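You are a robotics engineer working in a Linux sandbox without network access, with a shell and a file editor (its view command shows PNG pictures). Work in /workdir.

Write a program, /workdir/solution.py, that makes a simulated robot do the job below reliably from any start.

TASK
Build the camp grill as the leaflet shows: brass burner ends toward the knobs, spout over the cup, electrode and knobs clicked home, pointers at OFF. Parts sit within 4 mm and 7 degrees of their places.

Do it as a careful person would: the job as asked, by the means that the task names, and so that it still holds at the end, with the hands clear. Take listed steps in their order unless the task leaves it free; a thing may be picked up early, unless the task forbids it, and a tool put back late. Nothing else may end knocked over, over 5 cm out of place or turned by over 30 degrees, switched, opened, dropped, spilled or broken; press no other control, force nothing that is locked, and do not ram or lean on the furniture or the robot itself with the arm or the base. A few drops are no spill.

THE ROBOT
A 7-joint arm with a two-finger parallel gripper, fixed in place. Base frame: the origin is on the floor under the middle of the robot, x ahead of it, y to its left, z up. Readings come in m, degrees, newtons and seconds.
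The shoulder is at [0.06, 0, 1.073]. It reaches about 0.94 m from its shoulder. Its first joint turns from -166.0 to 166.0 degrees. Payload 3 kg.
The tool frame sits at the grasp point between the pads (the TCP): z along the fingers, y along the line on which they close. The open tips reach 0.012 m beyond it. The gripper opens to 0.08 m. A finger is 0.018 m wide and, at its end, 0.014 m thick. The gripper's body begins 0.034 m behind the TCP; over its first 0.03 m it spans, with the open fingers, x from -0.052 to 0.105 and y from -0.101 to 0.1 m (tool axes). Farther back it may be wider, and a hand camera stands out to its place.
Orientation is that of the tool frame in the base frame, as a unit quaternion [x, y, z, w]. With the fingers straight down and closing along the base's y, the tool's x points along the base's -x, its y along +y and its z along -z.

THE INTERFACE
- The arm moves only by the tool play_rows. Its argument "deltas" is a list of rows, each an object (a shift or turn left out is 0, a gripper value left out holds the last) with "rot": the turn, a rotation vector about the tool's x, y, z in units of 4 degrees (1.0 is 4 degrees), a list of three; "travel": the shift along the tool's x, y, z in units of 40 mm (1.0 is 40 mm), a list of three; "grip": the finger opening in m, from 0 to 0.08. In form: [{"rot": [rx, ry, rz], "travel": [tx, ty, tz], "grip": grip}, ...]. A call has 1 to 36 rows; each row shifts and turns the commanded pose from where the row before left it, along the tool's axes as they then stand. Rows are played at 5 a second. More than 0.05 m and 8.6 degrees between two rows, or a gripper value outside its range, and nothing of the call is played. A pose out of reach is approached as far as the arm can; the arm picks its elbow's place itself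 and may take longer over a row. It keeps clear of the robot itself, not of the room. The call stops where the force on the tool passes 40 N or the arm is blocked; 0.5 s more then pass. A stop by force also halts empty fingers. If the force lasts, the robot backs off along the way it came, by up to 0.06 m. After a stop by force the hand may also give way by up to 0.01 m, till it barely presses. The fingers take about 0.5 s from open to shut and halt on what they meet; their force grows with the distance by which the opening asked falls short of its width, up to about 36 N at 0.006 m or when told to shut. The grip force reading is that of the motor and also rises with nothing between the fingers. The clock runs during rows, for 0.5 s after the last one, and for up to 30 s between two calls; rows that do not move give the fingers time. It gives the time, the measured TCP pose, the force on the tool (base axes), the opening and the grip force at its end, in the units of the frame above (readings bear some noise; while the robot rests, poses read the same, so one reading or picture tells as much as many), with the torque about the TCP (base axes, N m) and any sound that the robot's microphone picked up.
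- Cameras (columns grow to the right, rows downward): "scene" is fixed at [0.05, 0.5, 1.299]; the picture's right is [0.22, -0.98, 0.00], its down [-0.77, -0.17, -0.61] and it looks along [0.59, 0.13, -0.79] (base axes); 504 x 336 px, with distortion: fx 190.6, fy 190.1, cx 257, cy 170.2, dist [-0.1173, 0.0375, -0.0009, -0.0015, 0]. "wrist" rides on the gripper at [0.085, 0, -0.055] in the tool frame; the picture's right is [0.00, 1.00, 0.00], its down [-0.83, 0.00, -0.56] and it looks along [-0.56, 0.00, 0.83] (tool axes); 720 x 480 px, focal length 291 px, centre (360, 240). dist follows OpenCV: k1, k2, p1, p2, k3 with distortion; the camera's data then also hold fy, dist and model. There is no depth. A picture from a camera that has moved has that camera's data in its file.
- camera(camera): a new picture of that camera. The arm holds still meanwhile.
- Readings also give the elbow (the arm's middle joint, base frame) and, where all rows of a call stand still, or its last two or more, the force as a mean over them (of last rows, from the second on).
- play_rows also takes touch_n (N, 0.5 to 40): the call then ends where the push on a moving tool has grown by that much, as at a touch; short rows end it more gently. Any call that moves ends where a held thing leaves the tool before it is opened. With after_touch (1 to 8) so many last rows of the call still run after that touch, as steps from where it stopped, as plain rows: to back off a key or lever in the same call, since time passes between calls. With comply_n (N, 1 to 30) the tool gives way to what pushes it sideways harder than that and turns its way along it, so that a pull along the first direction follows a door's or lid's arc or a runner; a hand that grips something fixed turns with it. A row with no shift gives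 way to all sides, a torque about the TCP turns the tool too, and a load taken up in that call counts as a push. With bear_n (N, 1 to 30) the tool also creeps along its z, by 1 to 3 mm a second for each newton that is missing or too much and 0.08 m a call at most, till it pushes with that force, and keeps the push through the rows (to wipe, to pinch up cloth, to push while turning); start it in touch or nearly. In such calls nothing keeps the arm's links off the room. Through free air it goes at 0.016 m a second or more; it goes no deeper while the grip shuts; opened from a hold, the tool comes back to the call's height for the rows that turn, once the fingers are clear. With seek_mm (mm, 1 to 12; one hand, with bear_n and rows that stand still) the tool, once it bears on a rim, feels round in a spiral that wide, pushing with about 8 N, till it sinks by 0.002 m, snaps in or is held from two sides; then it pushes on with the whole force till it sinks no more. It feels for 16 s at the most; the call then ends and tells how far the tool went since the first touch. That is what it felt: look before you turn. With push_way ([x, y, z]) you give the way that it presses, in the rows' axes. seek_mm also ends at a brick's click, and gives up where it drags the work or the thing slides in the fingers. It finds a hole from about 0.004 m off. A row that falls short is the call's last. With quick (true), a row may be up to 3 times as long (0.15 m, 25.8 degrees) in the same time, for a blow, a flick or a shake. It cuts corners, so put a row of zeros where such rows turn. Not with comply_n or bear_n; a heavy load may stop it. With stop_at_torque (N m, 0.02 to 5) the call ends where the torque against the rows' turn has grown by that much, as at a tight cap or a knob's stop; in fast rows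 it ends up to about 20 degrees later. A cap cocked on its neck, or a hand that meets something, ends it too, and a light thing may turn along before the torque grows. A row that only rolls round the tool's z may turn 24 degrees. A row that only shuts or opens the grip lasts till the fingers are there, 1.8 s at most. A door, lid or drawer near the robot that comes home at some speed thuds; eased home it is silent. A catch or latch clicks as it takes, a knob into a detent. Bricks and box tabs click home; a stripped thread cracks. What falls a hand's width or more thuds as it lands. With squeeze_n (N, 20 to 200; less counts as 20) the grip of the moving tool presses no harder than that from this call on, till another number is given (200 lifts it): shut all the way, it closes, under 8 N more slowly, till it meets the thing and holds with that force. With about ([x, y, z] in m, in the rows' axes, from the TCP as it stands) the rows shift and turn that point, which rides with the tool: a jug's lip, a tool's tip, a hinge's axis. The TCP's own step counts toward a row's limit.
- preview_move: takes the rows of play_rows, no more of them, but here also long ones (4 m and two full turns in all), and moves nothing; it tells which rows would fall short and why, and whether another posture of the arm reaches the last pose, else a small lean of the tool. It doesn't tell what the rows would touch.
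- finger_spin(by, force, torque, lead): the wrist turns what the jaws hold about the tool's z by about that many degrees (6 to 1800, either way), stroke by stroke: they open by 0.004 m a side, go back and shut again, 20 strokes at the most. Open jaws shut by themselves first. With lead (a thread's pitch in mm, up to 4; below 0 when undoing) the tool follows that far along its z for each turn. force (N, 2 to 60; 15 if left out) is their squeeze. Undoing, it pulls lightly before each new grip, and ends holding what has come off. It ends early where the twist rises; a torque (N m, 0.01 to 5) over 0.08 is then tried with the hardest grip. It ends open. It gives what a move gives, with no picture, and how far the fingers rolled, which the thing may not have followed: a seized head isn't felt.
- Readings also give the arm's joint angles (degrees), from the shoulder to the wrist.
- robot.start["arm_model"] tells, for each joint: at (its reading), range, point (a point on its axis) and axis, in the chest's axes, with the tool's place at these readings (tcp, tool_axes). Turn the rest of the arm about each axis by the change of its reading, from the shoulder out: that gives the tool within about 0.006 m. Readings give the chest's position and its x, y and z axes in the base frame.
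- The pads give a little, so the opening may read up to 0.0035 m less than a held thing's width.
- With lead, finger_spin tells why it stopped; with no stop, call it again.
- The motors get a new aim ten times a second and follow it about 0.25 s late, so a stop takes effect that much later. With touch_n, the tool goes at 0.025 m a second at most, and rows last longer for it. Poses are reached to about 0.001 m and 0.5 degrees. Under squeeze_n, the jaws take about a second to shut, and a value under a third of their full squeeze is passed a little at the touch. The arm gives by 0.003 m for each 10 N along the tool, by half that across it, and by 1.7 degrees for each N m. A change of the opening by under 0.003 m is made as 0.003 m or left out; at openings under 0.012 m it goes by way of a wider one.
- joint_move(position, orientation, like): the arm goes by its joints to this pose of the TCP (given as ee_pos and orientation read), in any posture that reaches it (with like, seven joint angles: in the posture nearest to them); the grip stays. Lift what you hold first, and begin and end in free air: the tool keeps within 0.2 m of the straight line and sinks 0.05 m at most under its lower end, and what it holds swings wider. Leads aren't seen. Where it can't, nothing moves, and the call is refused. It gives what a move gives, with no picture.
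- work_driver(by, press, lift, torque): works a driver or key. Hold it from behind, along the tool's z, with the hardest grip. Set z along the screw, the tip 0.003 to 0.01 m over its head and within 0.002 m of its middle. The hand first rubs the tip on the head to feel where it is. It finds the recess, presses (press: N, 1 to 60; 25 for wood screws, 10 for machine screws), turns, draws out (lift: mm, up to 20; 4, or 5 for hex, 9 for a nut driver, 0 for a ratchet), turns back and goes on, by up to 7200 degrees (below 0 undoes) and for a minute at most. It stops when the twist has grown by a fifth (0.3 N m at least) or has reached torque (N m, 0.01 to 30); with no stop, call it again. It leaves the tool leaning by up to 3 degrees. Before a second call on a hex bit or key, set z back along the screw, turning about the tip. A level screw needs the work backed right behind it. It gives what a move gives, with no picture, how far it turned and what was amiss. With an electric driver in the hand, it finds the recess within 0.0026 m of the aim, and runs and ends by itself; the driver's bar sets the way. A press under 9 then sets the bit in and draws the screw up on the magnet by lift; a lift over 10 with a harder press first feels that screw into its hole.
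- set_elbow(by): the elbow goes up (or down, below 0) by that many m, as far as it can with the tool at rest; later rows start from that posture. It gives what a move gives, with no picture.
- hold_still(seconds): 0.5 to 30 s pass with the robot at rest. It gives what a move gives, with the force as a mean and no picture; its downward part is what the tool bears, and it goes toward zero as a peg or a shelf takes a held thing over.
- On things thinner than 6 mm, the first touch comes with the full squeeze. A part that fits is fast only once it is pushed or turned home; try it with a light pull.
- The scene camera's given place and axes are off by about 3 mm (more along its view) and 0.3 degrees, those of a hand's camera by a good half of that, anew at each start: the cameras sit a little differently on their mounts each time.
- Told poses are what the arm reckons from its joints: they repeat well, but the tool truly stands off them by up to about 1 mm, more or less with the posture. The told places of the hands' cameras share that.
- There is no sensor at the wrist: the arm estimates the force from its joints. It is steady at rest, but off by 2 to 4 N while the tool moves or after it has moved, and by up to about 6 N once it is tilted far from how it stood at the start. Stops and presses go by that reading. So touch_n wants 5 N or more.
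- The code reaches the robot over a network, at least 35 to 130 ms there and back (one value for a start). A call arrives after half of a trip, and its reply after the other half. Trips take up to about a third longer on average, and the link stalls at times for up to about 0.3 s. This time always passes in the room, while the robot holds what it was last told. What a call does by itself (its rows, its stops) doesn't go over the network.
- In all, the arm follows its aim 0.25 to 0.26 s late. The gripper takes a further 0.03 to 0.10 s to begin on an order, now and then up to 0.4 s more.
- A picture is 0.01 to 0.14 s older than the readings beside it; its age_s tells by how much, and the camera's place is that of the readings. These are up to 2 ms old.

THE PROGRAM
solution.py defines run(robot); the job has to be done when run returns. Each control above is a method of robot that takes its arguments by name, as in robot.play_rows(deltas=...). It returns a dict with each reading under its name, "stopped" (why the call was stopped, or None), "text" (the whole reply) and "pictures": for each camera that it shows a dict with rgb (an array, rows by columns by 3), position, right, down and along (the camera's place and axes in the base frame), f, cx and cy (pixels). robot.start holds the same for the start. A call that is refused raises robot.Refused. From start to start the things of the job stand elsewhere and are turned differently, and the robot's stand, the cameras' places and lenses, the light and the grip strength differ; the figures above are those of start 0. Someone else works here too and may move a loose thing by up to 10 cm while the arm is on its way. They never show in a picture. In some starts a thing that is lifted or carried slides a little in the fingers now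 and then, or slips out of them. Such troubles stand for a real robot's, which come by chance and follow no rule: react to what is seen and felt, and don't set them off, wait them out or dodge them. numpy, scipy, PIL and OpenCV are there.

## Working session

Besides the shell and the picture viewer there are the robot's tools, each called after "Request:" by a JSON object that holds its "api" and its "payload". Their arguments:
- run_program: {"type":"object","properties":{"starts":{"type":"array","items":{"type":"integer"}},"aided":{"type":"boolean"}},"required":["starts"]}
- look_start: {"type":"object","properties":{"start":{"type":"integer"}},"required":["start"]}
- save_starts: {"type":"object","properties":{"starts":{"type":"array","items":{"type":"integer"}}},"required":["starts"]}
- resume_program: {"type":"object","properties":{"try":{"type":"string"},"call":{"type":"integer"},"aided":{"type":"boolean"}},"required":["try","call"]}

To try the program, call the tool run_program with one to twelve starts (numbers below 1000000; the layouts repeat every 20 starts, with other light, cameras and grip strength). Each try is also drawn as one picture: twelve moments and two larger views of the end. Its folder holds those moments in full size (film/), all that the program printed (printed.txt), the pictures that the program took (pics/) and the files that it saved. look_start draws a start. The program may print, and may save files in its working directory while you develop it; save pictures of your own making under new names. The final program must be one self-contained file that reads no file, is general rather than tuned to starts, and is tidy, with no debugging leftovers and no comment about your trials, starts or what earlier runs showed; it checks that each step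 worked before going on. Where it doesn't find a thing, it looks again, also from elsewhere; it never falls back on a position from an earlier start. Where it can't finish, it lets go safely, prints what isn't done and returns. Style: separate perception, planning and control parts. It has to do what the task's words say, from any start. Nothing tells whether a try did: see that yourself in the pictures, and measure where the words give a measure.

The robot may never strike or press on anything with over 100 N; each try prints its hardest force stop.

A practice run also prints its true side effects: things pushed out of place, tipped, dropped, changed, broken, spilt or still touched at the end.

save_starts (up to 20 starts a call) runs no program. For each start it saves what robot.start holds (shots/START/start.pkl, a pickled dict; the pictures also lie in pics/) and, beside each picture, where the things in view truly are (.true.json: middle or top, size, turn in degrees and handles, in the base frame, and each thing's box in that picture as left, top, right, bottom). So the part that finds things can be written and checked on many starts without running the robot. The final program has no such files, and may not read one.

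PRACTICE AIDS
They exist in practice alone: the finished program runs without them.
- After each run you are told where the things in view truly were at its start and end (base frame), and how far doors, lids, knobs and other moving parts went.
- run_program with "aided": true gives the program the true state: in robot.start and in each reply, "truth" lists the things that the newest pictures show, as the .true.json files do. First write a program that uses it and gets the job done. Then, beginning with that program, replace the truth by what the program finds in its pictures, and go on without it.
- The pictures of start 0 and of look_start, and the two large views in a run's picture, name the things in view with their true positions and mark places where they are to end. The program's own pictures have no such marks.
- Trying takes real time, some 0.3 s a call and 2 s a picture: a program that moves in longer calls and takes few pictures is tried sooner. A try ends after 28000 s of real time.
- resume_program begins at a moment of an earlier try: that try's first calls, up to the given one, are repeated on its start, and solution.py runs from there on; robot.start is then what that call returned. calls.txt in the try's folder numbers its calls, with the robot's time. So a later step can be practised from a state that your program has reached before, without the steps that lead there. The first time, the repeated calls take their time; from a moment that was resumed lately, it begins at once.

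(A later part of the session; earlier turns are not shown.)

```bash
cd /workdir && wc -l src/* && cat src/00_head.py src/10_geometry.py src/20_models.py
```

```text
    16 src/00_head.py
   214 src/10_geometry.py
   232 src/20_models.py
   155 src/25_kinds.py
    67 src/27_relief.py
   229 src/30_fit.py
   200 src/35_search.py
   186 src/40_world.py
    72 src/50_kinematics.py
   292 src/60_planner.py
    91 src/70_arm.py
   134 src/75_scout.py
   145 src/80_hands.py
    81 src/90_job.py
  2114 total
"""Builds the camp grill with the wrist camera's help.

Order of work, as on the leaflet: electrode, burners, flame shields, grease cup,
knobs, cooking plate, wind guards.
"""

from copy import copy
from dataclasses import dataclass, replace
from functools import cached_property
from itertools import product

import cv2
import numpy as np
from scipy.ndimage import minimum_filter
from scipy.spatial import ConvexHull
from scipy.spatial.transform import Rotation
# ----------------------------------------------------------------------------
# Geometry: poses are 4 x 4 matrices, lengths are in mm and angles in degrees
# ----------------------------------------------------------------------------

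UP = np.array([0.0, 0.0, 1.0])


def unit(v):
    v = np.asarray(v, float)
    return v / np.maximum(np.linalg.norm(v, axis=-1, keepdims=True), 1e-12)


def frame(rotation=None, position=(0, 0, 0)):
    pose = np.eye(4)
    if rotation is not None:
        pose[:3, :3] = rotation
    pose[:3, 3] = position
    return pose


def shift(x=0.0, y=0.0, z=0.0):
    return frame(None, (x, y, z))


def turn(x=0.0, y=0.0, z=0.0):
    """The turn by a rotation vector."""
    return frame(cv2.Rodrigues(np.radians([x, y, z]).astype(float))[0])


def planar(x, y, z, yaw):
    return shift(x, y, z) @ turn(z=yaw)


def inverse(pose):
    return frame(pose[:3, :3].T, -pose[:3, :3].T @ pose[:3, 3])


def apply(pose, points):
    return np.asarray(points, float) @ pose[:3, :3].T + pose[:3, 3]


def rotation_vector(pose):
    return np.degrees(Rotation.from_matrix(pose[:3, :3]).as_rotvec())


def from_twist(twist):
    return shift(*twist[:3]) @ turn(*twist[3:])


def to_twist(pose):
    return np.r_[pose[:3, 3], rotation_vector(pose)]


def yaw_of(pose):
    return np.degrees(np.arctan2(pose[1, 0], pose[0, 0]))


def tilt_of(pose):
    return np.degrees(np.arccos(np.clip(pose[2, 2], -1, 1)))


def wrap(angle):
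    return (angle + 180.0) % 360.0 - 180.0


def gap(a, b):
    """Distance and angle between two poses."""
    twist = to_twist(inverse(a) @ b)
    return np.linalg.norm(twist[:3]), np.linalg.norm(twist[3:])


def blend(a, b, share):
    between = a @ turn(*(share * rotation_vector(inverse(a) @ b)))
    between[:3, 3] = a[:3, 3] + share * (b[:3, 3] - a[:3, 3])
    return between


def raised(pose, height):
    return shift(z=height) @ pose


def grid_of(*axes):
    """All combinations of the values, one in each row."""
    return np.stack(np.meshgrid(*axes, indexing="ij"), -1).reshape(-1, len(axes)).astype(float)


def ring_points(centre, axis, radius, count):
    """Points round an axis, with their tangents."""
    first = unit(np.cross(axis, np.eye(3)[np.abs(axis).argmin()]))
    second = np.cross(unit(axis), first)
    angle = (np.arange(count)[:, None] + 0.5) * 2 * np.pi / count
    return (centre + radius * (np.cos(angle) * first + np.sin(angle) * second),
            np.cos(angle) * second - np.sin(angle) * first)


class Shape:
    """A rigid thing: convex solids, the edges that show in pictures, and coloured spots."""

    def __init__(self, spacing):
        self.spacing = spacing
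        self.planes, self.corners, self.rods, self.paints = [], [], [], []
        self.points = np.zeros((0, 3))
        self.tangents = np.zeros((0, 3))
        self.edge_ids = np.zeros(0, int)
        self.fine = np.zeros(0, bool)

    def _add_edge(self, points, tangents, fine=False):
        self.fine = np.r_[self.fine, np.full(len(points), fine)]
        number = self.edge_ids.max(initial=-1) + 1
        self.points = np.vstack([self.points, points])
        self.tangents = np.vstack([self.tangents, np.broadcast_to(tangents, points.shape)])
        self.edge_ids = np.r_[self.edge_ids, np.full(len(points), number)]

    def _between(self, a, b):
        count = max(2, round(np.linalg.norm(b - a) / self.spacing))
        return a + (np.arange(count)[:, None] + 0.7) / (count + 0.4) * (b - a)

    def line(self, *corners, fine=False):
        """A fine edge counts only from close by, once the pose is nearly right."""
        corners = np.array(corners, float)
        for a, b in zip(corners[:-1], corners[1:]):
            self._add_edge(self._between(a, b), unit(b - a), fine)

    def loop(self, *corners):
        self.line(*corners, corners[0])

    def rectangle(self, xs, ys, z):
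        self.loop((xs[0], ys[0], z), (xs[1], ys[0], z), (xs[1], ys[1], z), (xs[0], ys[1], z))

    def circle(self, centre, radius, axis=UP, fine=False):
        self._add_edge(*ring_points(centre, axis, radius, max(8, 2 * round(np.pi * radius / self.spacing))), fine)

    def solid(self, corners):
        corners = np.array(corners, float)
        self.planes.append(np.unique(ConvexHull(corners).equations.round(5), axis=0))
        self.corners.append(corners)

    def block(self, xs, ys, zs):
        self.solid(grid_of(xs, ys, zs))

    def rod(self, a, b, radius, outline=True):
        """A cylinder from a to b; its outline depends on where it is seen from."""
        a, b = np.array(a, float), np.array(b, float)
        self.solid(np.vstack([ring_points(end, b - a, radius, 12)[0] for end in (a, b)]))
        if outline:
            self.rods.append((self._between(a, b), unit(b - a), radius))

    def paint(self, colour, xs, ys, zs):
        self.paints.append((colour, grid_of(xs, ys, zs)))

    def attach(self, other, pose, with_marks):
        """Takes in the solids of another shape, and its edges and colours if asked."""
        self.planes += [planes @ inverse(pose) for planes in other.planes]
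        self.corners += [apply(pose, corners) for corners in other.corners]
        if with_marks:
            self._add_edge(apply(pose, other.points), other.tangents @ pose[:3, :3].T, other.fine)
            self.rods += [(apply(pose, core), pose[:3, :3] @ axis, radius) for core, axis, radius in other.rods]
            self.paints += [(colour, apply(pose, points)) for colour, points in other.paints]

    @cached_property
    def hull(self):
        corners = np.vstack(self.corners)
        return corners[ConvexHull(corners).vertices]

    @cached_property
    def middle(self):
        return (self.hull.min(0) + self.hull.max(0)) / 2

    def edges_from(self, eye):
        """Edge points and their tangents, with the rods' outlines as seen from eye."""
        points, tangents = [self.points], [self.tangents]
        for core, axis, radius in self.rods:
            across = np.cross(axis, eye - core[0])
            share = radius / max(np.linalg.norm(across), 1e-6)
            if share < 0.7:
                for side in (-1, 1):
                    normal = share * np.cross(unit(across), axis) + side * np.sqrt(1 - share ** 2) * unit(across)
                    points.append(core + radius * normal)
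                    tangents.append(np.tile(axis, (len(core), 1)))
        return np.vstack(points), np.vstack(tangents)

    def hides(self, eye, points, margin=-0.25):
        """Which points lie behind the solids, grown by margin, as seen from eye."""
        hidden = np.zeros(len(points), bool)
        rays = (points - eye).astype(np.float32)
        spans = np.maximum(np.linalg.norm(rays, axis=1), 1e-6)
        nearest = np.clip(rays @ (self.middle - eye) / spans ** 2, 0, 1)[:, None] * rays + eye - self.middle
        if not (np.linalg.norm(nearest, axis=1) < np.linalg.norm(self.hull - self.middle, axis=1).max() + 1).any():
            return hidden
        for planes in self.planes:
            room = (margin - planes[:, 3] - planes[:, :3] @ eye).astype(np.float32)[:, None]
            rate = planes[:, :3].astype(np.float32) @ rays.T
            rate[rate == 0] = 1e-9
            share = room / rate
            enter = np.where(rate < 0, share, 0).max(0)
            leave = np.where(rate > 0, share, 1).min(0)
            hidden |= np.maximum(enter, 0) < np.minimum(leave, 1)
        return hidden

    def touches(self, points, margin):
        """Whether any of the points lies in the solids, grown by margin."""
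        return any(((planes[:, :3] @ points.T + planes[:, 3:]).max(0) < margin).any() for planes in self.planes)

    def skin(self, spacing):
        """Points that cover the solids' faces, at most about spacing apart."""
        points = []
        for corners in self.corners:
            for a, b, c in corners[ConvexHull(corners).simplices]:
                counts = [int(np.linalg.norm(end - a) / spacing) + 2 for end in (b, c)]
                shares = grid_of(*(np.linspace(0, 1, count) for count in counts))
                shares[shares.sum(1) > 1] /= shares[shares.sum(1) > 1].sum(1, keepdims=True)
                points.append(a + shares @ [b - a, c - a])
        points = np.vstack(points)
        return points[np.unique(np.round(points / (0.7 * spacing)), axis=0, return_index=True)[1]]
# ----------------------------------------------------------------------------
# Models: each thing has its origin in the middle of its underside
# ----------------------------------------------------------------------------

TABLE_TOP = 740.0
TRAY_FLOOR = 4.0
SIDES = (-1, 1)
POSTS = [(95 * end, 78 * side) for end in SIDES for side in SIDES]
POST_TOP = 82
FINGER_TIP = 12.0
GUARD_SEATS = {130: [planar(127.8 * end, 0, 60, 90) for end in SIDES], 190: [shift(0, 97.8, 60)]}     # by length


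def finger_shape(opening, margin=0.0):
    """Both fingers in the tool frame."""
    shape = Shape(1.5)
    xs, inner = (-9 - margin, 9 + margin), opening / 2
    for side in SIDES:
        shape.block(xs, (side * (inner - margin), side * (inner + 14.3 + margin)), (-6 - margin, FINGER_TIP))
        shape.solid([(x, side * (inner + y), z) for x in xs
                     for y, z in ((8 - margin, -6), (15.5 + margin, -6), (26.5 + margin, -22),
                                  (26.5 + margin, -45), (12 - 3 * margin, -45))])
    return shape


def hand_shape():
    """The gripper's body, the camera and the wrist in the tool frame."""
    shape = Shape(4)
    shape.solid([(x * half, y, z) for x in SIDES for y in (-102, 102) for half, z in ((22, -34), (32, -60), (32, -105))])
    shape.block((-53, -20), (-15, 15), (-100, -43))
    shape.block((64, 106), (-19, 19), (-90, -39))
    shape.block((20, 100), (-19, 19), (-110, -62))
    shape.rod((0, 0, -100), (0, 0, -250), 55)
    return shape


def channel_shape():
    """The guide for one end of a wind guard; the origin is at the guard's lower corner."""
    shape = Shape(1.2)
    shape.block((-11.3, 3.4), (-4.6, 4.6), (-5, 22))
    shape.line((-11, -4.6, 22), (3.4, -4.6, 22), (3.4, 4.6, 22), (-11, 4.6, 22))
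    shape.line((-11, -3.05, 22), (0.55, -3.05, 22), (0.55, 3.05, 22), (-11, 3.05, 22), fine=True)
    return shape


def firebox_shape():
    """x points to the knobs, y away from the cup holder."""
    shape = Shape(4)
    shape.rectangle((-119.9, 119.9), (-89.85, 89.85), 73.9)
    shape.rectangle((-117.1, 117.1), (-87.1, 87.1), 73.9)
    shape.rectangle((-117, 117), (-87, 87), 20.3)
    shape.line((120, -89.85, 59), (190, -89.85, 59), (190, 89.85, 59), (120, 89.85, 59))
    shape.rectangle((-32, 32), (-141.5, -94.5), 44.5)
    shape.block((-120, 120), (-90, 90), (16, 20))
    shape.block((120, 190), (-90, 90), (16, 59))
    shape.block((-32, 32), (-141.5, -94.5), (25, 29))
    shape.paint("dark", (145, 185), (-20, 0, 20), (59,))
    shape.paint("red", (-118.5, 118.5), (-60, -20, 20, 60), (74,))
    shape.paint("red", (-60, -20, 20, 60), (-88.5, 88.5), (74,))
    shape.paint("red", (-70, -50, 50, 70), (-90, 90), (45,))
    shape.paint("red", (-120,), (-30, 0, 30), (45,))
    shape.rod((0, 0, 20), (0, 0, 32), 7.4)
    shape.spacing = 2
    shape.circle((0, 0, 31.8), 7.35)
    shape.circle((0, 0, 31.8), 3.45)
    for x, y in POSTS:
        shape.circle((x, y, 81.8), 8)
        shape.circle((x, y, 81.8), 4.4)
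    shape.spacing = 4
    for x, y in POSTS:
        shape.rod((x, y, 20), (x, y, POST_TOP), 8)
    for side in SIDES:
        shape.block((-120, 120), (87 * side, 90 * side), (20, 74))
        shape.block((117 * side, 120 * side), (-90, 90), (20, 74))
        shape.block((29 * side, 32 * side), (-141.5, -94.5), (29, 44))
        shape.block((-32, 32), (-118 + 21 * side, -118 + 23.5 * side), (29, 44))
        shape.block((161.3, 168.7), (42 * side, 48 * side), (59, 74.5))
        shape.rectangle((161.8, 168.2), (42.5 * side, 47.5 * side), 75)
        for end in SIDES:
            shape.block((101.3 * end, 117 * end), (22.5 * side, 67.5 * side), (20, 52))
            shape.line((101.4 * end, 22.5 * side, 51.8), (101.4 * end, 67.5 * side, 51.8))
            shape.line((116.8 * end, 26 * side, 52), (116.8 * end, 64 * side, 52))
            for y in (45 + 20.5 * end, 45 + 22.5 * end):
                shape.block((104.5 * side, 117 * side), (y - 1, y + 1), (52, 61))
                shape.block((104.5 * side, 117 * side), (-y - 1, -y + 1), (52, 61))
        for x in (-75, 55):
            shape.block((x - 5, x + 5), (32 * side, 58 * side), (20, 28.5))
            for end in SIDES:
                shape.line((x + 4.7 * end, 34 * side, 28.4), (x + 4.7 * end, 56 * side, 28.4))
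                shape.block((x - 5, x + 5), (45 * side + 11 * end, 45 * side + 13.5 * end), (28, 39))
    for length, seats in GUARD_SEATS.items():
        for seat, angle in product(seats, (0, 180)):
            shape.attach(channel_shape(), seat @ turn(z=angle) @ shift(length / 2), True)
    return shape


def tray_shape(width, holder=False):
    """y points to the end where the wind guards stand."""
    shape = Shape(5)
    x, y = width / 2, 165
    shape.rectangle((-x, x), (-y, y), 14)
    shape.rectangle((3 - x, x - 3), (3 - y, y - 3), 14)
    shape.rectangle((3 - x, x - 3), (3 - y, y - 3), TRAY_FLOOR)
    shape.block((-x, x), (-y, y), (0, TRAY_FLOOR))
    for side in SIDES:
        shape.block((-x, x), (side * y, side * (y - 3)), (0, 14))
        shape.block((side * x, side * (x - 3)), (-y, y), (0, 14))
    shape.paint("tan", (3 - x, x - 3), (-140, -70, 0, 70, 140), (14,))
    shape.paint("tan", (-90, -30, 30, 90), (3 - y, y - 3), (14,))
    if holder:
        for x, y, _ in ring_points((19.5, -135, 0), UP, 6.2, 8)[0]:
            shape.block((x - 1.5, x + 1.5), (y - 1.5, y + 1.5), (TRAY_FLOOR, 15))
    return shape


def leaflet_shape():
    """The sheet leans back along y; two dark drawings lie near its lower edge."""
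    shape = Shape(12)
    sheet = shift(0, -96.5, 5.5) @ turn(x=54.3)
    corners = apply(sheet, [(-210, 0, 0), (210, 0, 0), (210, 322, 0), (-210, 322, 0)])
    shape.loop(*corners)
    shape.spacing = 3
    shape.loop(*apply(sheet, [(62, 25, 0), (148, 25, 0), (148, 73, 0), (62, 73, 0)]))
    shape.solid([*corners, (-210, 97, 0), (210, 97, 0)])
    shape.paints.append(("dark", apply(sheet, grid_of((-120, -100, 75, 95, 115), (55,), (0,)))))
    shape.paints.append(("red", apply(sheet, [(-135, 34, 0), (-100, 24, 0), (-85, 20, 0), (-72, 17, 0)])))
    shape.paints.append(("white", apply(sheet, grid_of((-185, -30, 30, 185), (25, 55), (0,)))))
    return shape


def electrode_shape():
    """The thick pin points down."""
    shape = Shape(1.5)
    shape.rod((0, 0, 0), (0, 0, 9.5), 2.4)
    shape.rod((0, 0, 9.5), (0, 0, 36), 6.5)
    shape.rod((0, 0, 36), (0, 0, 44), 1.0)
    shape.circle((0, 0, 0.2), 2.3)
    shape.circle((0, 0, 9.6), 6.3)
    shape.circle((0, 0, 36.3), 6.3)
    shape.paints.append(("white", np.vstack([ring_points((0, 0, z), UP, 6.5, 12)[0] for z in (15, 23, 31)])))
    shape.paint("white", (-3, 3), (-3, 3), (37,))
    return shape


def burner_shape():
    """The brass end points along x."""
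    shape = Shape(4)
    shape.solid([(x + end * inset, side * (10 - inset), z) for x, end in ((-100, 1), (74.8, -1)) for side in SIDES
                 for inset, z in ((0, 0), (0, 13.5), (2, 16))])
    shape.rectangle((-98.8, 74), (-8.8, 8.8), 15.2)
    shape.spacing = 2
    shape.rod((75, 0, 8), (99.7, 0, 8), 7.4)
    shape.circle((99.7, 0, 8), 7.3, (1, 0, 0))
    for x, y in grid_of(61.7 - 7.015 * np.arange(23), (-4, 4)):
        shape.circle((x, y, 16), 1.25, fine=True)
    shape.paint("brass", (81, 87, 93), (-3, 3), (15,))
    shape.paint("steel", (-85, -45, -5, 35, 65), (0,), (16,))
    return shape


def shield_shape():
    shape = Shape(4)
    profile = [(-20, 0), (-20, 10), (0, 19), (20, 10), (20, 0)]
    shape.solid([(x, y, z) for x in (-115.5, 115.5) for y, z in profile])
    for y, z in profile:
        shape.line((-115.5, y, z), (115.5, y, z))
    shape.spacing = 2
    for end in SIDES:
        shape.line(*[(115.5 * end, y, z) for y, z in profile[1:-1]])
    shape.paint("dark", np.linspace(-108, 108, 9), (-13, 13), (13.5,))
    return shape


def cup_shape():
    shape = Shape(2)
    shape.solid([*grid_of((-25, 25), (-19.6, 19.6), (0, 35.8)), *grid_of((-27.6, 27.6), (-17, 17), (0, 35.8))])
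    for side in SIDES:
        for x, y in ((27.7, 19.7), (26.4, 18.4)):
            shape.line((-23, y * side, 35.8), (23, y * side, 35.8))
            shape.line((x * side, -15, 35.8), (x * side, 15, 35.8))
        shape.line((-22, 19.5 * side, 0.5), (22, 19.5 * side, 0.5))
        shape.line((27.5 * side, -14, 0.5), (27.5 * side, 14, 0.5))
    shape.paint("steel", (-18, 0, 18), (-10, 10), (35.8,))
    return shape


def knob_shape():
    """The orange pointer lies along -x."""
    shape = Shape(1.5)
    shape.rod((0, 0, 1.7), (0, 0, 14.3), 16.6)
    shape.rod((0, 0, 0), (0, 0, 18.2), 15.4, outline=False)
    shape.circle((0, 0, 1.7), 16.65)
    shape.circle((0, 0, 18.1), 15.85)
    shape.block((-15.2, 15.2), (-5.3, 5.3), (18, 28.1))
    shape.rectangle((-15.3, 15.3), (-5.5, 5.5), 28.2)
    shape.rectangle((-15.2, -1.8), (-2.05, 2.05), 29.4)
    shape.paint("orange", (-13, -9, -5), (0,), (29.4,))
    shape.paint("dark", (3, 8, 13), (0,), (29,))
    shape.paint("dark", (-7, 0, 7), (-11, 11), (18.4,))
    return shape


def plate_shape():
    """The spout points along -y; the origin is level with the ends of the four pins."""
    shape = Shape(4)
    shape.block((-117.7, 117.7), (-87.8, 87.8), (9, 12.7))
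    shape.block((-12, 12), (-104, -87), (9, 12.5))
    shape.block((-117.7, 117.7), (84.4, 87.8), (12, 30))
    shape.line((-12, -88, 12.5), (-12, -104, 12.5), (12, -104, 12.5), (12, -88, 12.5))
    for side in SIDES:
        shape.block((114.4 * side, 117.7 * side), (-87.8, 87.8), (12, 30))
        shape.block((12 * side, 117.7 * side), (-87.8, -84.4), (12, 30))
        for x, y, z in ((117.7, 87.8, 30), (114.4, 84.4, 30), (114.4, 84.4, 12.7), (117.7, 87.8, 9)):
            shape.line((0, y, z), (x * side, y, z), (x * side, -y, z), (12 * side, -y, z))
    for x, y in POSTS:
        shape.rod((x, y, 0), (x, y, 9), 3, outline=False)
    shape.paint("dark", (-100, -35, 35, 100), (-70, 0, 70), (13,))
    shape.paint("dark", (-6, 6), (-100, -95), (13,))
    return shape


def guard_shape(length):
    shape = Shape(3)
    half = length / 2
    profile = [(-half, 0), (-half, 52), (16 - half, 68), (half - 16, 68), (half, 52), (half, 0)]
    shape.solid([(x, y, z) for y in (-1.4, 1.4) for x, z in profile])
    for side in SIDES:
        shape.loop(*[(x, 1.35 * side, z) for x, z in profile])
    shape.spacing = 0.08        # seen edge-on, only the corners tell where it is along its length
    for x, z in profile[1:-1]:
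        shape.line((x, -0.8, z), (x, 0.8, z))
    return shape
```

```bash
cd /workdir && cat src/25_kinds.py src/27_relief.py
```

```text
# ----------------------------------------------------------------------------
# Models: how each kind of thing rests, is gripped and is seated
# ----------------------------------------------------------------------------

def tool_down(heading, pitch=0.0):
    """Fingers down with the camera looking toward heading; pitch leans the fingers that way."""
    return turn(z=heading) @ turn(y=180 - pitch)


@dataclass(eq=False)
class Grip:
    tool: np.ndarray            # the tool's pose in the part's frame
    width: float
    cost: float = 0.0
    tilt: float = 0.0           # how far the part is tipped up while it is carried
    bottoms: bool = False       # the fingertips go down till they touch


@dataclass(eq=False)
class Kind:
    name: str
    shape: Shape
    count: int = 1
    span: float = 360.0         # the turn after which it looks the same
    round: bool = False
    packed: tuple = (frame(),)  # how it may lie in its tray
    rests: tuple = (frame(),)   # how it may lie on a level top
    leans: tuple = ()           # how else it may end up after a fall
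    floor: float = None         # the height of its floor, if parts may be laid on that
    grips: tuple = ()
    spare_grips: tuple = ()     # those that only serve to lay it down elsewhere
    presses: tuple = ()         # where the fingertips may rest on it to slide it
    seats: tuple = ()           # its places in the firebox's frame
    stands: tuple = ()          # places there from which a lying one can be taken to its seat
    entry: float = 0.0          # how far above its seat it meets its guides
    way_in: tuple = ()          # the poses through which it goes into its guides, in the seat's frame
    aside: float = 0.0          # how far from the side the first close look is taken
    squeeze: float = 200.0
    push: float = 0.0           # the force that clicks it home


def turned_alike(kind, pose, step=30):
    """The poses at which a part sits just as well as at this one; a round one is turned in steps."""
    return [pose @ turn(z=angle) for angle in np.arange(0, 360, step if kind.round else kind.span)]


def pinches(points, headings, width, pitches=(0,), cost=0.0, reach_cost=0.01):
    """Grips from above; those near the part's middle and with an upright tool cost least."""
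    return [Grip(shift(*point) @ tool_down(heading, pitch), width,
                 cost + reach_cost * np.hypot(*point[:2]) + abs(pitch) / 30)
            for point in points for heading in headings for pitch in pitches]


def pinches_all_round(centre, headings, width, depths):
    """Grips from every side about the closing line, with the tool's point so far short of the centre."""
    return [Grip(shift(*centre) @ tool_down(heading, pitch) @ shift(z=-depth), width, depth / 10)
            for heading in headings for pitch in range(0, 360, 15) for depth in depths]


def lying(rest, grips):
    """Grips that are told for a part lying as in rest, in the part's own frame."""
    return [replace(grip, tool=inverse(rest) @ grip.tool) for grip in grips]


ALONG_Y, ALONG_X, ALL_ROUND = (0, 180), (90, 270), range(0, 360, 30)
LEANS = (0, -10, 10, -20, 20)
ON_ITS_SIDE = shift(0, 22, 6.5) @ turn(x=90)


def electrode_kind():
    """A lying electrode is first stood in a post. A hemmed-in one is pinched by its ends, above its pins."""
    across = [Grip(shift(0, -along, 14 + abs(pitch) / 6.5) @ tool_down(90, pitch), 13, abs(pitch) / 30 + abs(along - 2) / 10)
              for along in (2, 6, -2) for pitch in (0, -10, 10, 20)]
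    off_middle = [Grip(shift(0, -along, FINGER_TIP + tip) @ tool_down(heading), 13, abs(along) / 10 + tip / 5)
                  for along in (1, 6, 10, 14, 17, -4, -8, -12, -15) for heading in ALONG_X for tip in (2, 5, 8)]
    by_ends = []
    for angle, heading, above, aside in grid_of((0, -15, 15, -30, 30, -45, 45), ALONG_Y, (2.8, 4.1, 5.0), (0, -4, 4)):
        width = np.dot((26.5, 10.5), np.abs(turn(z=angle)[:2, 0]))
        tool = shift(0, -0.75, 6.5 + above + FINGER_TIP) @ tool_down(heading + angle) @ shift(aside)
        by_ends.append(Grip(tool, width, 1.5 * above + abs(angle) / 45 + abs(aside * (10 + abs(angle))) / 100,
                            bottoms=above > 3))
    return Kind("electrode", electrode_shape(), round=True, packed=(shift(z=2), ON_ITS_SIDE), rests=(ON_ITS_SIDE,),
                leans=[turn(x=angle) for angle in (0, 25, 50, 70, 110, 130, 155, 180)],
                grips=pinches([(0, 0, 29)], ALL_ROUND, 13, (0, -15, 15)) + lying(ON_ITS_SIDE, across),
                spare_grips=lying(ON_ITS_SIDE, off_middle + by_ends), seats=(shift(0, 0, 22.5),), entry=9, push=25,
                stands=[shift(x, y, POST_TOP - 9.5) for x, y in POSTS])


def tipped(angle):
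    """The plate in its own frame, opened like a lid about its back pins, or its front pins for an angle below 0."""
    hinge = shift(0, 78 * np.sign(angle), 2.5)
    return raised(hinge, 10 * np.sin(np.radians(abs(angle)))) @ turn(x=-angle) @ inverse(hinge)


def plate_grips():
    """Held level by its rim the plate pries the fingers open, so it is carried hanging."""
    return [Grip(shift(x, 86 * side, 26) @ tool_down(heading), 4, (40 - tilt) / 8 + (x / 25) ** 2, -side * tilt, True)
            for x, side in ((0, 1), (-25, 1), (25, 1), (-20, -1), (20, -1), (-35, -1), (35, -1))
            for heading in ALONG_Y for tilt in (40, 34, 28, 22, 15)]


def guard_kind(name, length):
    """A guard has little play lengthwise: one corner goes in first and is slid to its channel's end.

    One that lies flat is pinched by its edges and propped on the plate's rim, where its faces can be gripped.
    """
    seats, corner = GUARD_SEATS[length], shift(length / 2)
    slanted = corner @ turn(y=np.degrees(7 / length)) @ inverse(corner)
    way_in = [shift(x, 0, z) @ slanted for x, z in ((-3, 26), (-3, 18), (2.2, 18))] + [shift(2.2, 0, 10), shift(0, 0, 8)]
    points = grid_of(np.linspace(22 - length / 2, length / 2 - 22, 7), (0,), (61,))
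    grips = [grip for pitch in (12, 22, 0, -12, 32, -22, 42)
             for grip in pinches(points, ALONG_Y, 2.8, (pitch,), (abs(pitch - 12) - abs(pitch)) / 30, 0.025)]
    flat = [shift(z=1.4) @ turn(x=90) @ turn(z=angle) @ shift(z=-34) for angle in (0, 180)]
    by_edges = [Grip(shift(x, 0, FINGER_TIP + tip) @ tool_down(heading), 68, abs(x) / 15 + tip / 5, bottoms=True)
                for x in (0, -15, 15, -30, 30) for heading in ALONG_Y for tip in (0.6, 1.6, 2.8)]
    stands = [turn(z=angle) @ shift(0, -rim, PLATE_SEAT + 30) @ turn(x=66) @ shift(0, 4.5, -40)
              for angle, rim in ((0, 84.4), (180, 84.4), (90, 114.4), (270, 114.4)) if rim < 90 or length < 160]
    return Kind(name, guard_shape(length), len(seats), 180, rests=flat[:1], grips=grips,
                leans=[turn(x=angle) for angle in (0, 15, 30, 45, 135, 150, 165)],
                spare_grips=lying(flat[0], by_edges) + lying(flat[1], by_edges),
                seats=seats, stands=stands, entry=22, way_in=way_in, aside=60)


PLATE_SEAT = 73.3
FIREBOX = Kind("firebox", firebox_shape())
LEAFLET = Kind("leaflet", leaflet_shape())
BURNER_TRAY = Kind("burner tray", tray_shape(260), span=180, floor=TRAY_FLOOR)
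PLATE_TRAY = Kind("plate tray", tray_shape(270, holder=True), span=180, floor=TRAY_FLOOR)
ELECTRODE = electrode_kind()
BURNER = Kind("burner", burner_shape(), 2, rests=[turn(x=angle) for angle in (0, 90, 180, 270)],
              grips=pinches(grid_of((0, -20, 20, -40, 40), (0,), (16,)), ALONG_Y, 20, LEANS),
              seats=[shift(0, 45 * side, 29) for side in SIDES], entry=11)
SHIELD = Kind("flame shield", shield_shape(), 2, 180, rests=[turn(x=angle) for angle in (0, 156)],
              grips=pinches(grid_of((0, -25, 25, -50, 50), (0,), (14,)), ALONG_Y, 40)
              + pinches(grid_of((0, -25, 25, -50, 50), (0,), (15.2,)), ALONG_Y, 40, (-10, 10), 0.6),
              presses=pinches([(0, 14 * side, 16.7 + FINGER_TIP) for side in SIDES], ALONG_X, 70, LEANS),
              seats=[shift(0, 45 * side, 52) for side in SIDES], entry=10)
CUP = Kind("grease cup", cup_shape(), span=180,
           rests=[frame(), turn(x=90), turn(x=-90), turn(y=90), turn(y=-90), turn(x=180)],
           grips=pinches([(0, 0, 31)], ALONG_X, 55.2, LEANS)
           + pinches([(-27, 0, 31), (27, 0, 31)], ALONG_X, 1.2, LEANS, 1.0)
           + pinches([(0, -19, 31), (0, 19, 31)], ALONG_Y, 1.2, LEANS, 1.0),
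           spare_grips=pinches_all_round((0, 0, 18), ALONG_X, 55.2, (4, 12))
           + pinches_all_round((0, 0, 18), ALONG_Y, 39.2, (4, 12)),
           seats=(shift(0, -118, 29),), entry=16, squeeze=20)
KNOB = Kind("knob", knob_shape(), 2,
            rests=[frame(), turn(x=131), turn(x=-131), turn(x=180), *(turn(x=90) @ turn(z=angle) for angle in ALL_ROUND)],
            grips=pinches([(0, 0, 31.8)], ALONG_Y, 11) + pinches([(0, 0, 15)], ALL_ROUND, 33, cost=1.5),
            spare_grips=pinches_all_round((0, 0, 9), range(0, 360, 15), 33, (0, 6)),
            seats=[shift(165, 45 * side, 61.5) for side in SIDES], entry=14, push=25)
PLATE = Kind("cooking plate", plate_shape(), floor=12.7, grips=plate_grips(), seats=(shift(z=PLATE_SEAT),), entry=9)
SHORT_GUARD = guard_kind("short wind guard", 130)
LONG_GUARD = guard_kind("long wind guard", 190)

ORDER = (ELECTRODE, BURNER, SHIELD, CUP, KNOB, PLATE, SHORT_GUARD, LONG_GUARD)
# ----------------------------------------------------------------------------
# Geometry: free space above the table
# ----------------------------------------------------------------------------

class Relief:
    """How high things stand over each square mm. What is above it can also leave straight up."""

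    BORDER = 90

    def __init__(self, things, heading):
        local = [(shape, turn(z=-heading) @ pose) for shape, pose in things]
        outline = np.vstack([apply(pose, shape.hull) for shape, pose in local])[:, :2]
        corner = outline.min(0) - self.BORDER
        self.to_map = shift(*-corner) @ turn(z=-heading)
        heights = np.full((outline.max(0) + self.BORDER - corner).astype(int), TABLE_TOP, np.float32)
        for shape, pose in things:
            for planes, corners in zip(shape.planes, shape.corners):
                self._stamp(heights, planes @ inverse(self.to_map @ pose), apply(self.to_map @ pose, corners))
        self.maps = {0: heights}

    @staticmethod
    def _stamp(heights, planes, corners):
        low, high = np.floor(corners.min(0)).astype(int), np.ceil(corners.max(0)).astype(int) + 1
        x, y = np.ogrid[low[0]:high[0], low[1]:high[1]]
        top, bottom = corners[:, 2].max() + 0 * (x + y), corners[:, 2].min() + 0 * (x + y)
        for a, b, c, d in planes:
            level = (0.3 * np.hypot(a, b) - d - a * x - b * y) / (c if abs(c) > 1e-6 else 1e-6)
            top, bottom = (np.minimum(top, level), bottom) if c > -1e-6 else (top, np.maximum(bottom, level))
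        patch = heights[low[0]:high[0], low[1]:high[1]]
        patch[:] = np.maximum(patch, np.where(top >= bottom, top, 0))

    def _heights(self, x, y, margin):
        """The height at these places of the map, with all things widened by the margin."""
        if margin not in self.maps:
            self.maps[margin] = cv2.dilate(self.maps[0], np.ones((2 * margin + 1,) * 2, np.uint8))
        rows, columns = self.maps[0].shape
        return self.maps[margin].take(np.clip(x + 0.5, 0, rows - 1).astype(np.int32) * columns
                                      + np.clip(y + 0.5, 0, columns - 1).astype(np.int32))

    def room(self, poses, points, *margins):
        """For each margin and pose, how far the points stay above things widened by that margin."""
        poses, points = (self.to_map @ np.reshape(poses, (-1, 4, 4))).astype(np.float32), np.float32(points).T
        rooms = []
        for some in np.array_split(poses, len(poses) * points.shape[1] // 200000 + 1):
            x, y, z = (some[:, :3, :3] @ points + some[:, :3, 3:]).transpose(1, 0, 2)
            rooms.append([(z - self._heights(x, y, margin)).min(1) for margin in margins])
        return np.hstack(rooms)

    def dropped(self, spots, feet, margin, settles):
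        """The poses of a body let down over each spot; one that settles tips till it is lowest."""
        centres = np.float32(apply(self.to_map, np.c_[spots, np.zeros(len(spots))])).T
        offsets, feet = np.float32(feet @ self.to_map[:3, :3].T), np.float32(feet)
        lifts = self._heights(offsets[:, :1] + centres[0], offsets[:, 1:2] + centres[1], margin) - feet[:, 2:]
        heights, slopes = lifts.max(0), np.zeros((len(spots), 2), np.float32)
        uneven = np.flatnonzero(np.ptp(lifts + feet[:, 2:], axis=0) > 2 if settles else [])
        lifts, along = lifts[:, uneven], np.float32(np.linalg.svd(feet[:, :2])[2])
        for step, way in product((0.3, 0.2, 0.1, 0.05, 0.025), (along[0], -along[0], along[1], -along[1])):
            tipped_lifts = lifts - (feet[:, :2] @ (step * way))[:, None]
            lower = tipped_lifts.max(0) < heights[uneven] - 0.1
            lifts[:, lower] = tipped_lifts[:, lower]
            heights[uneven[lower]] = lifts[:, lower].max(0)
            slopes[uneven[lower]] += step * way
        poses = np.tile(np.eye(4), (len(spots), 1, 1))
        poses[:, :3, 3] = np.c_[spots, heights]
        if len(uneven):
            poses[uneven, :3, :3] = Rotation.from_rotvec(np.c_[slopes[uneven, ::-1] * (1, -1), 0 * uneven]).as_matrix()
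        return poses
```

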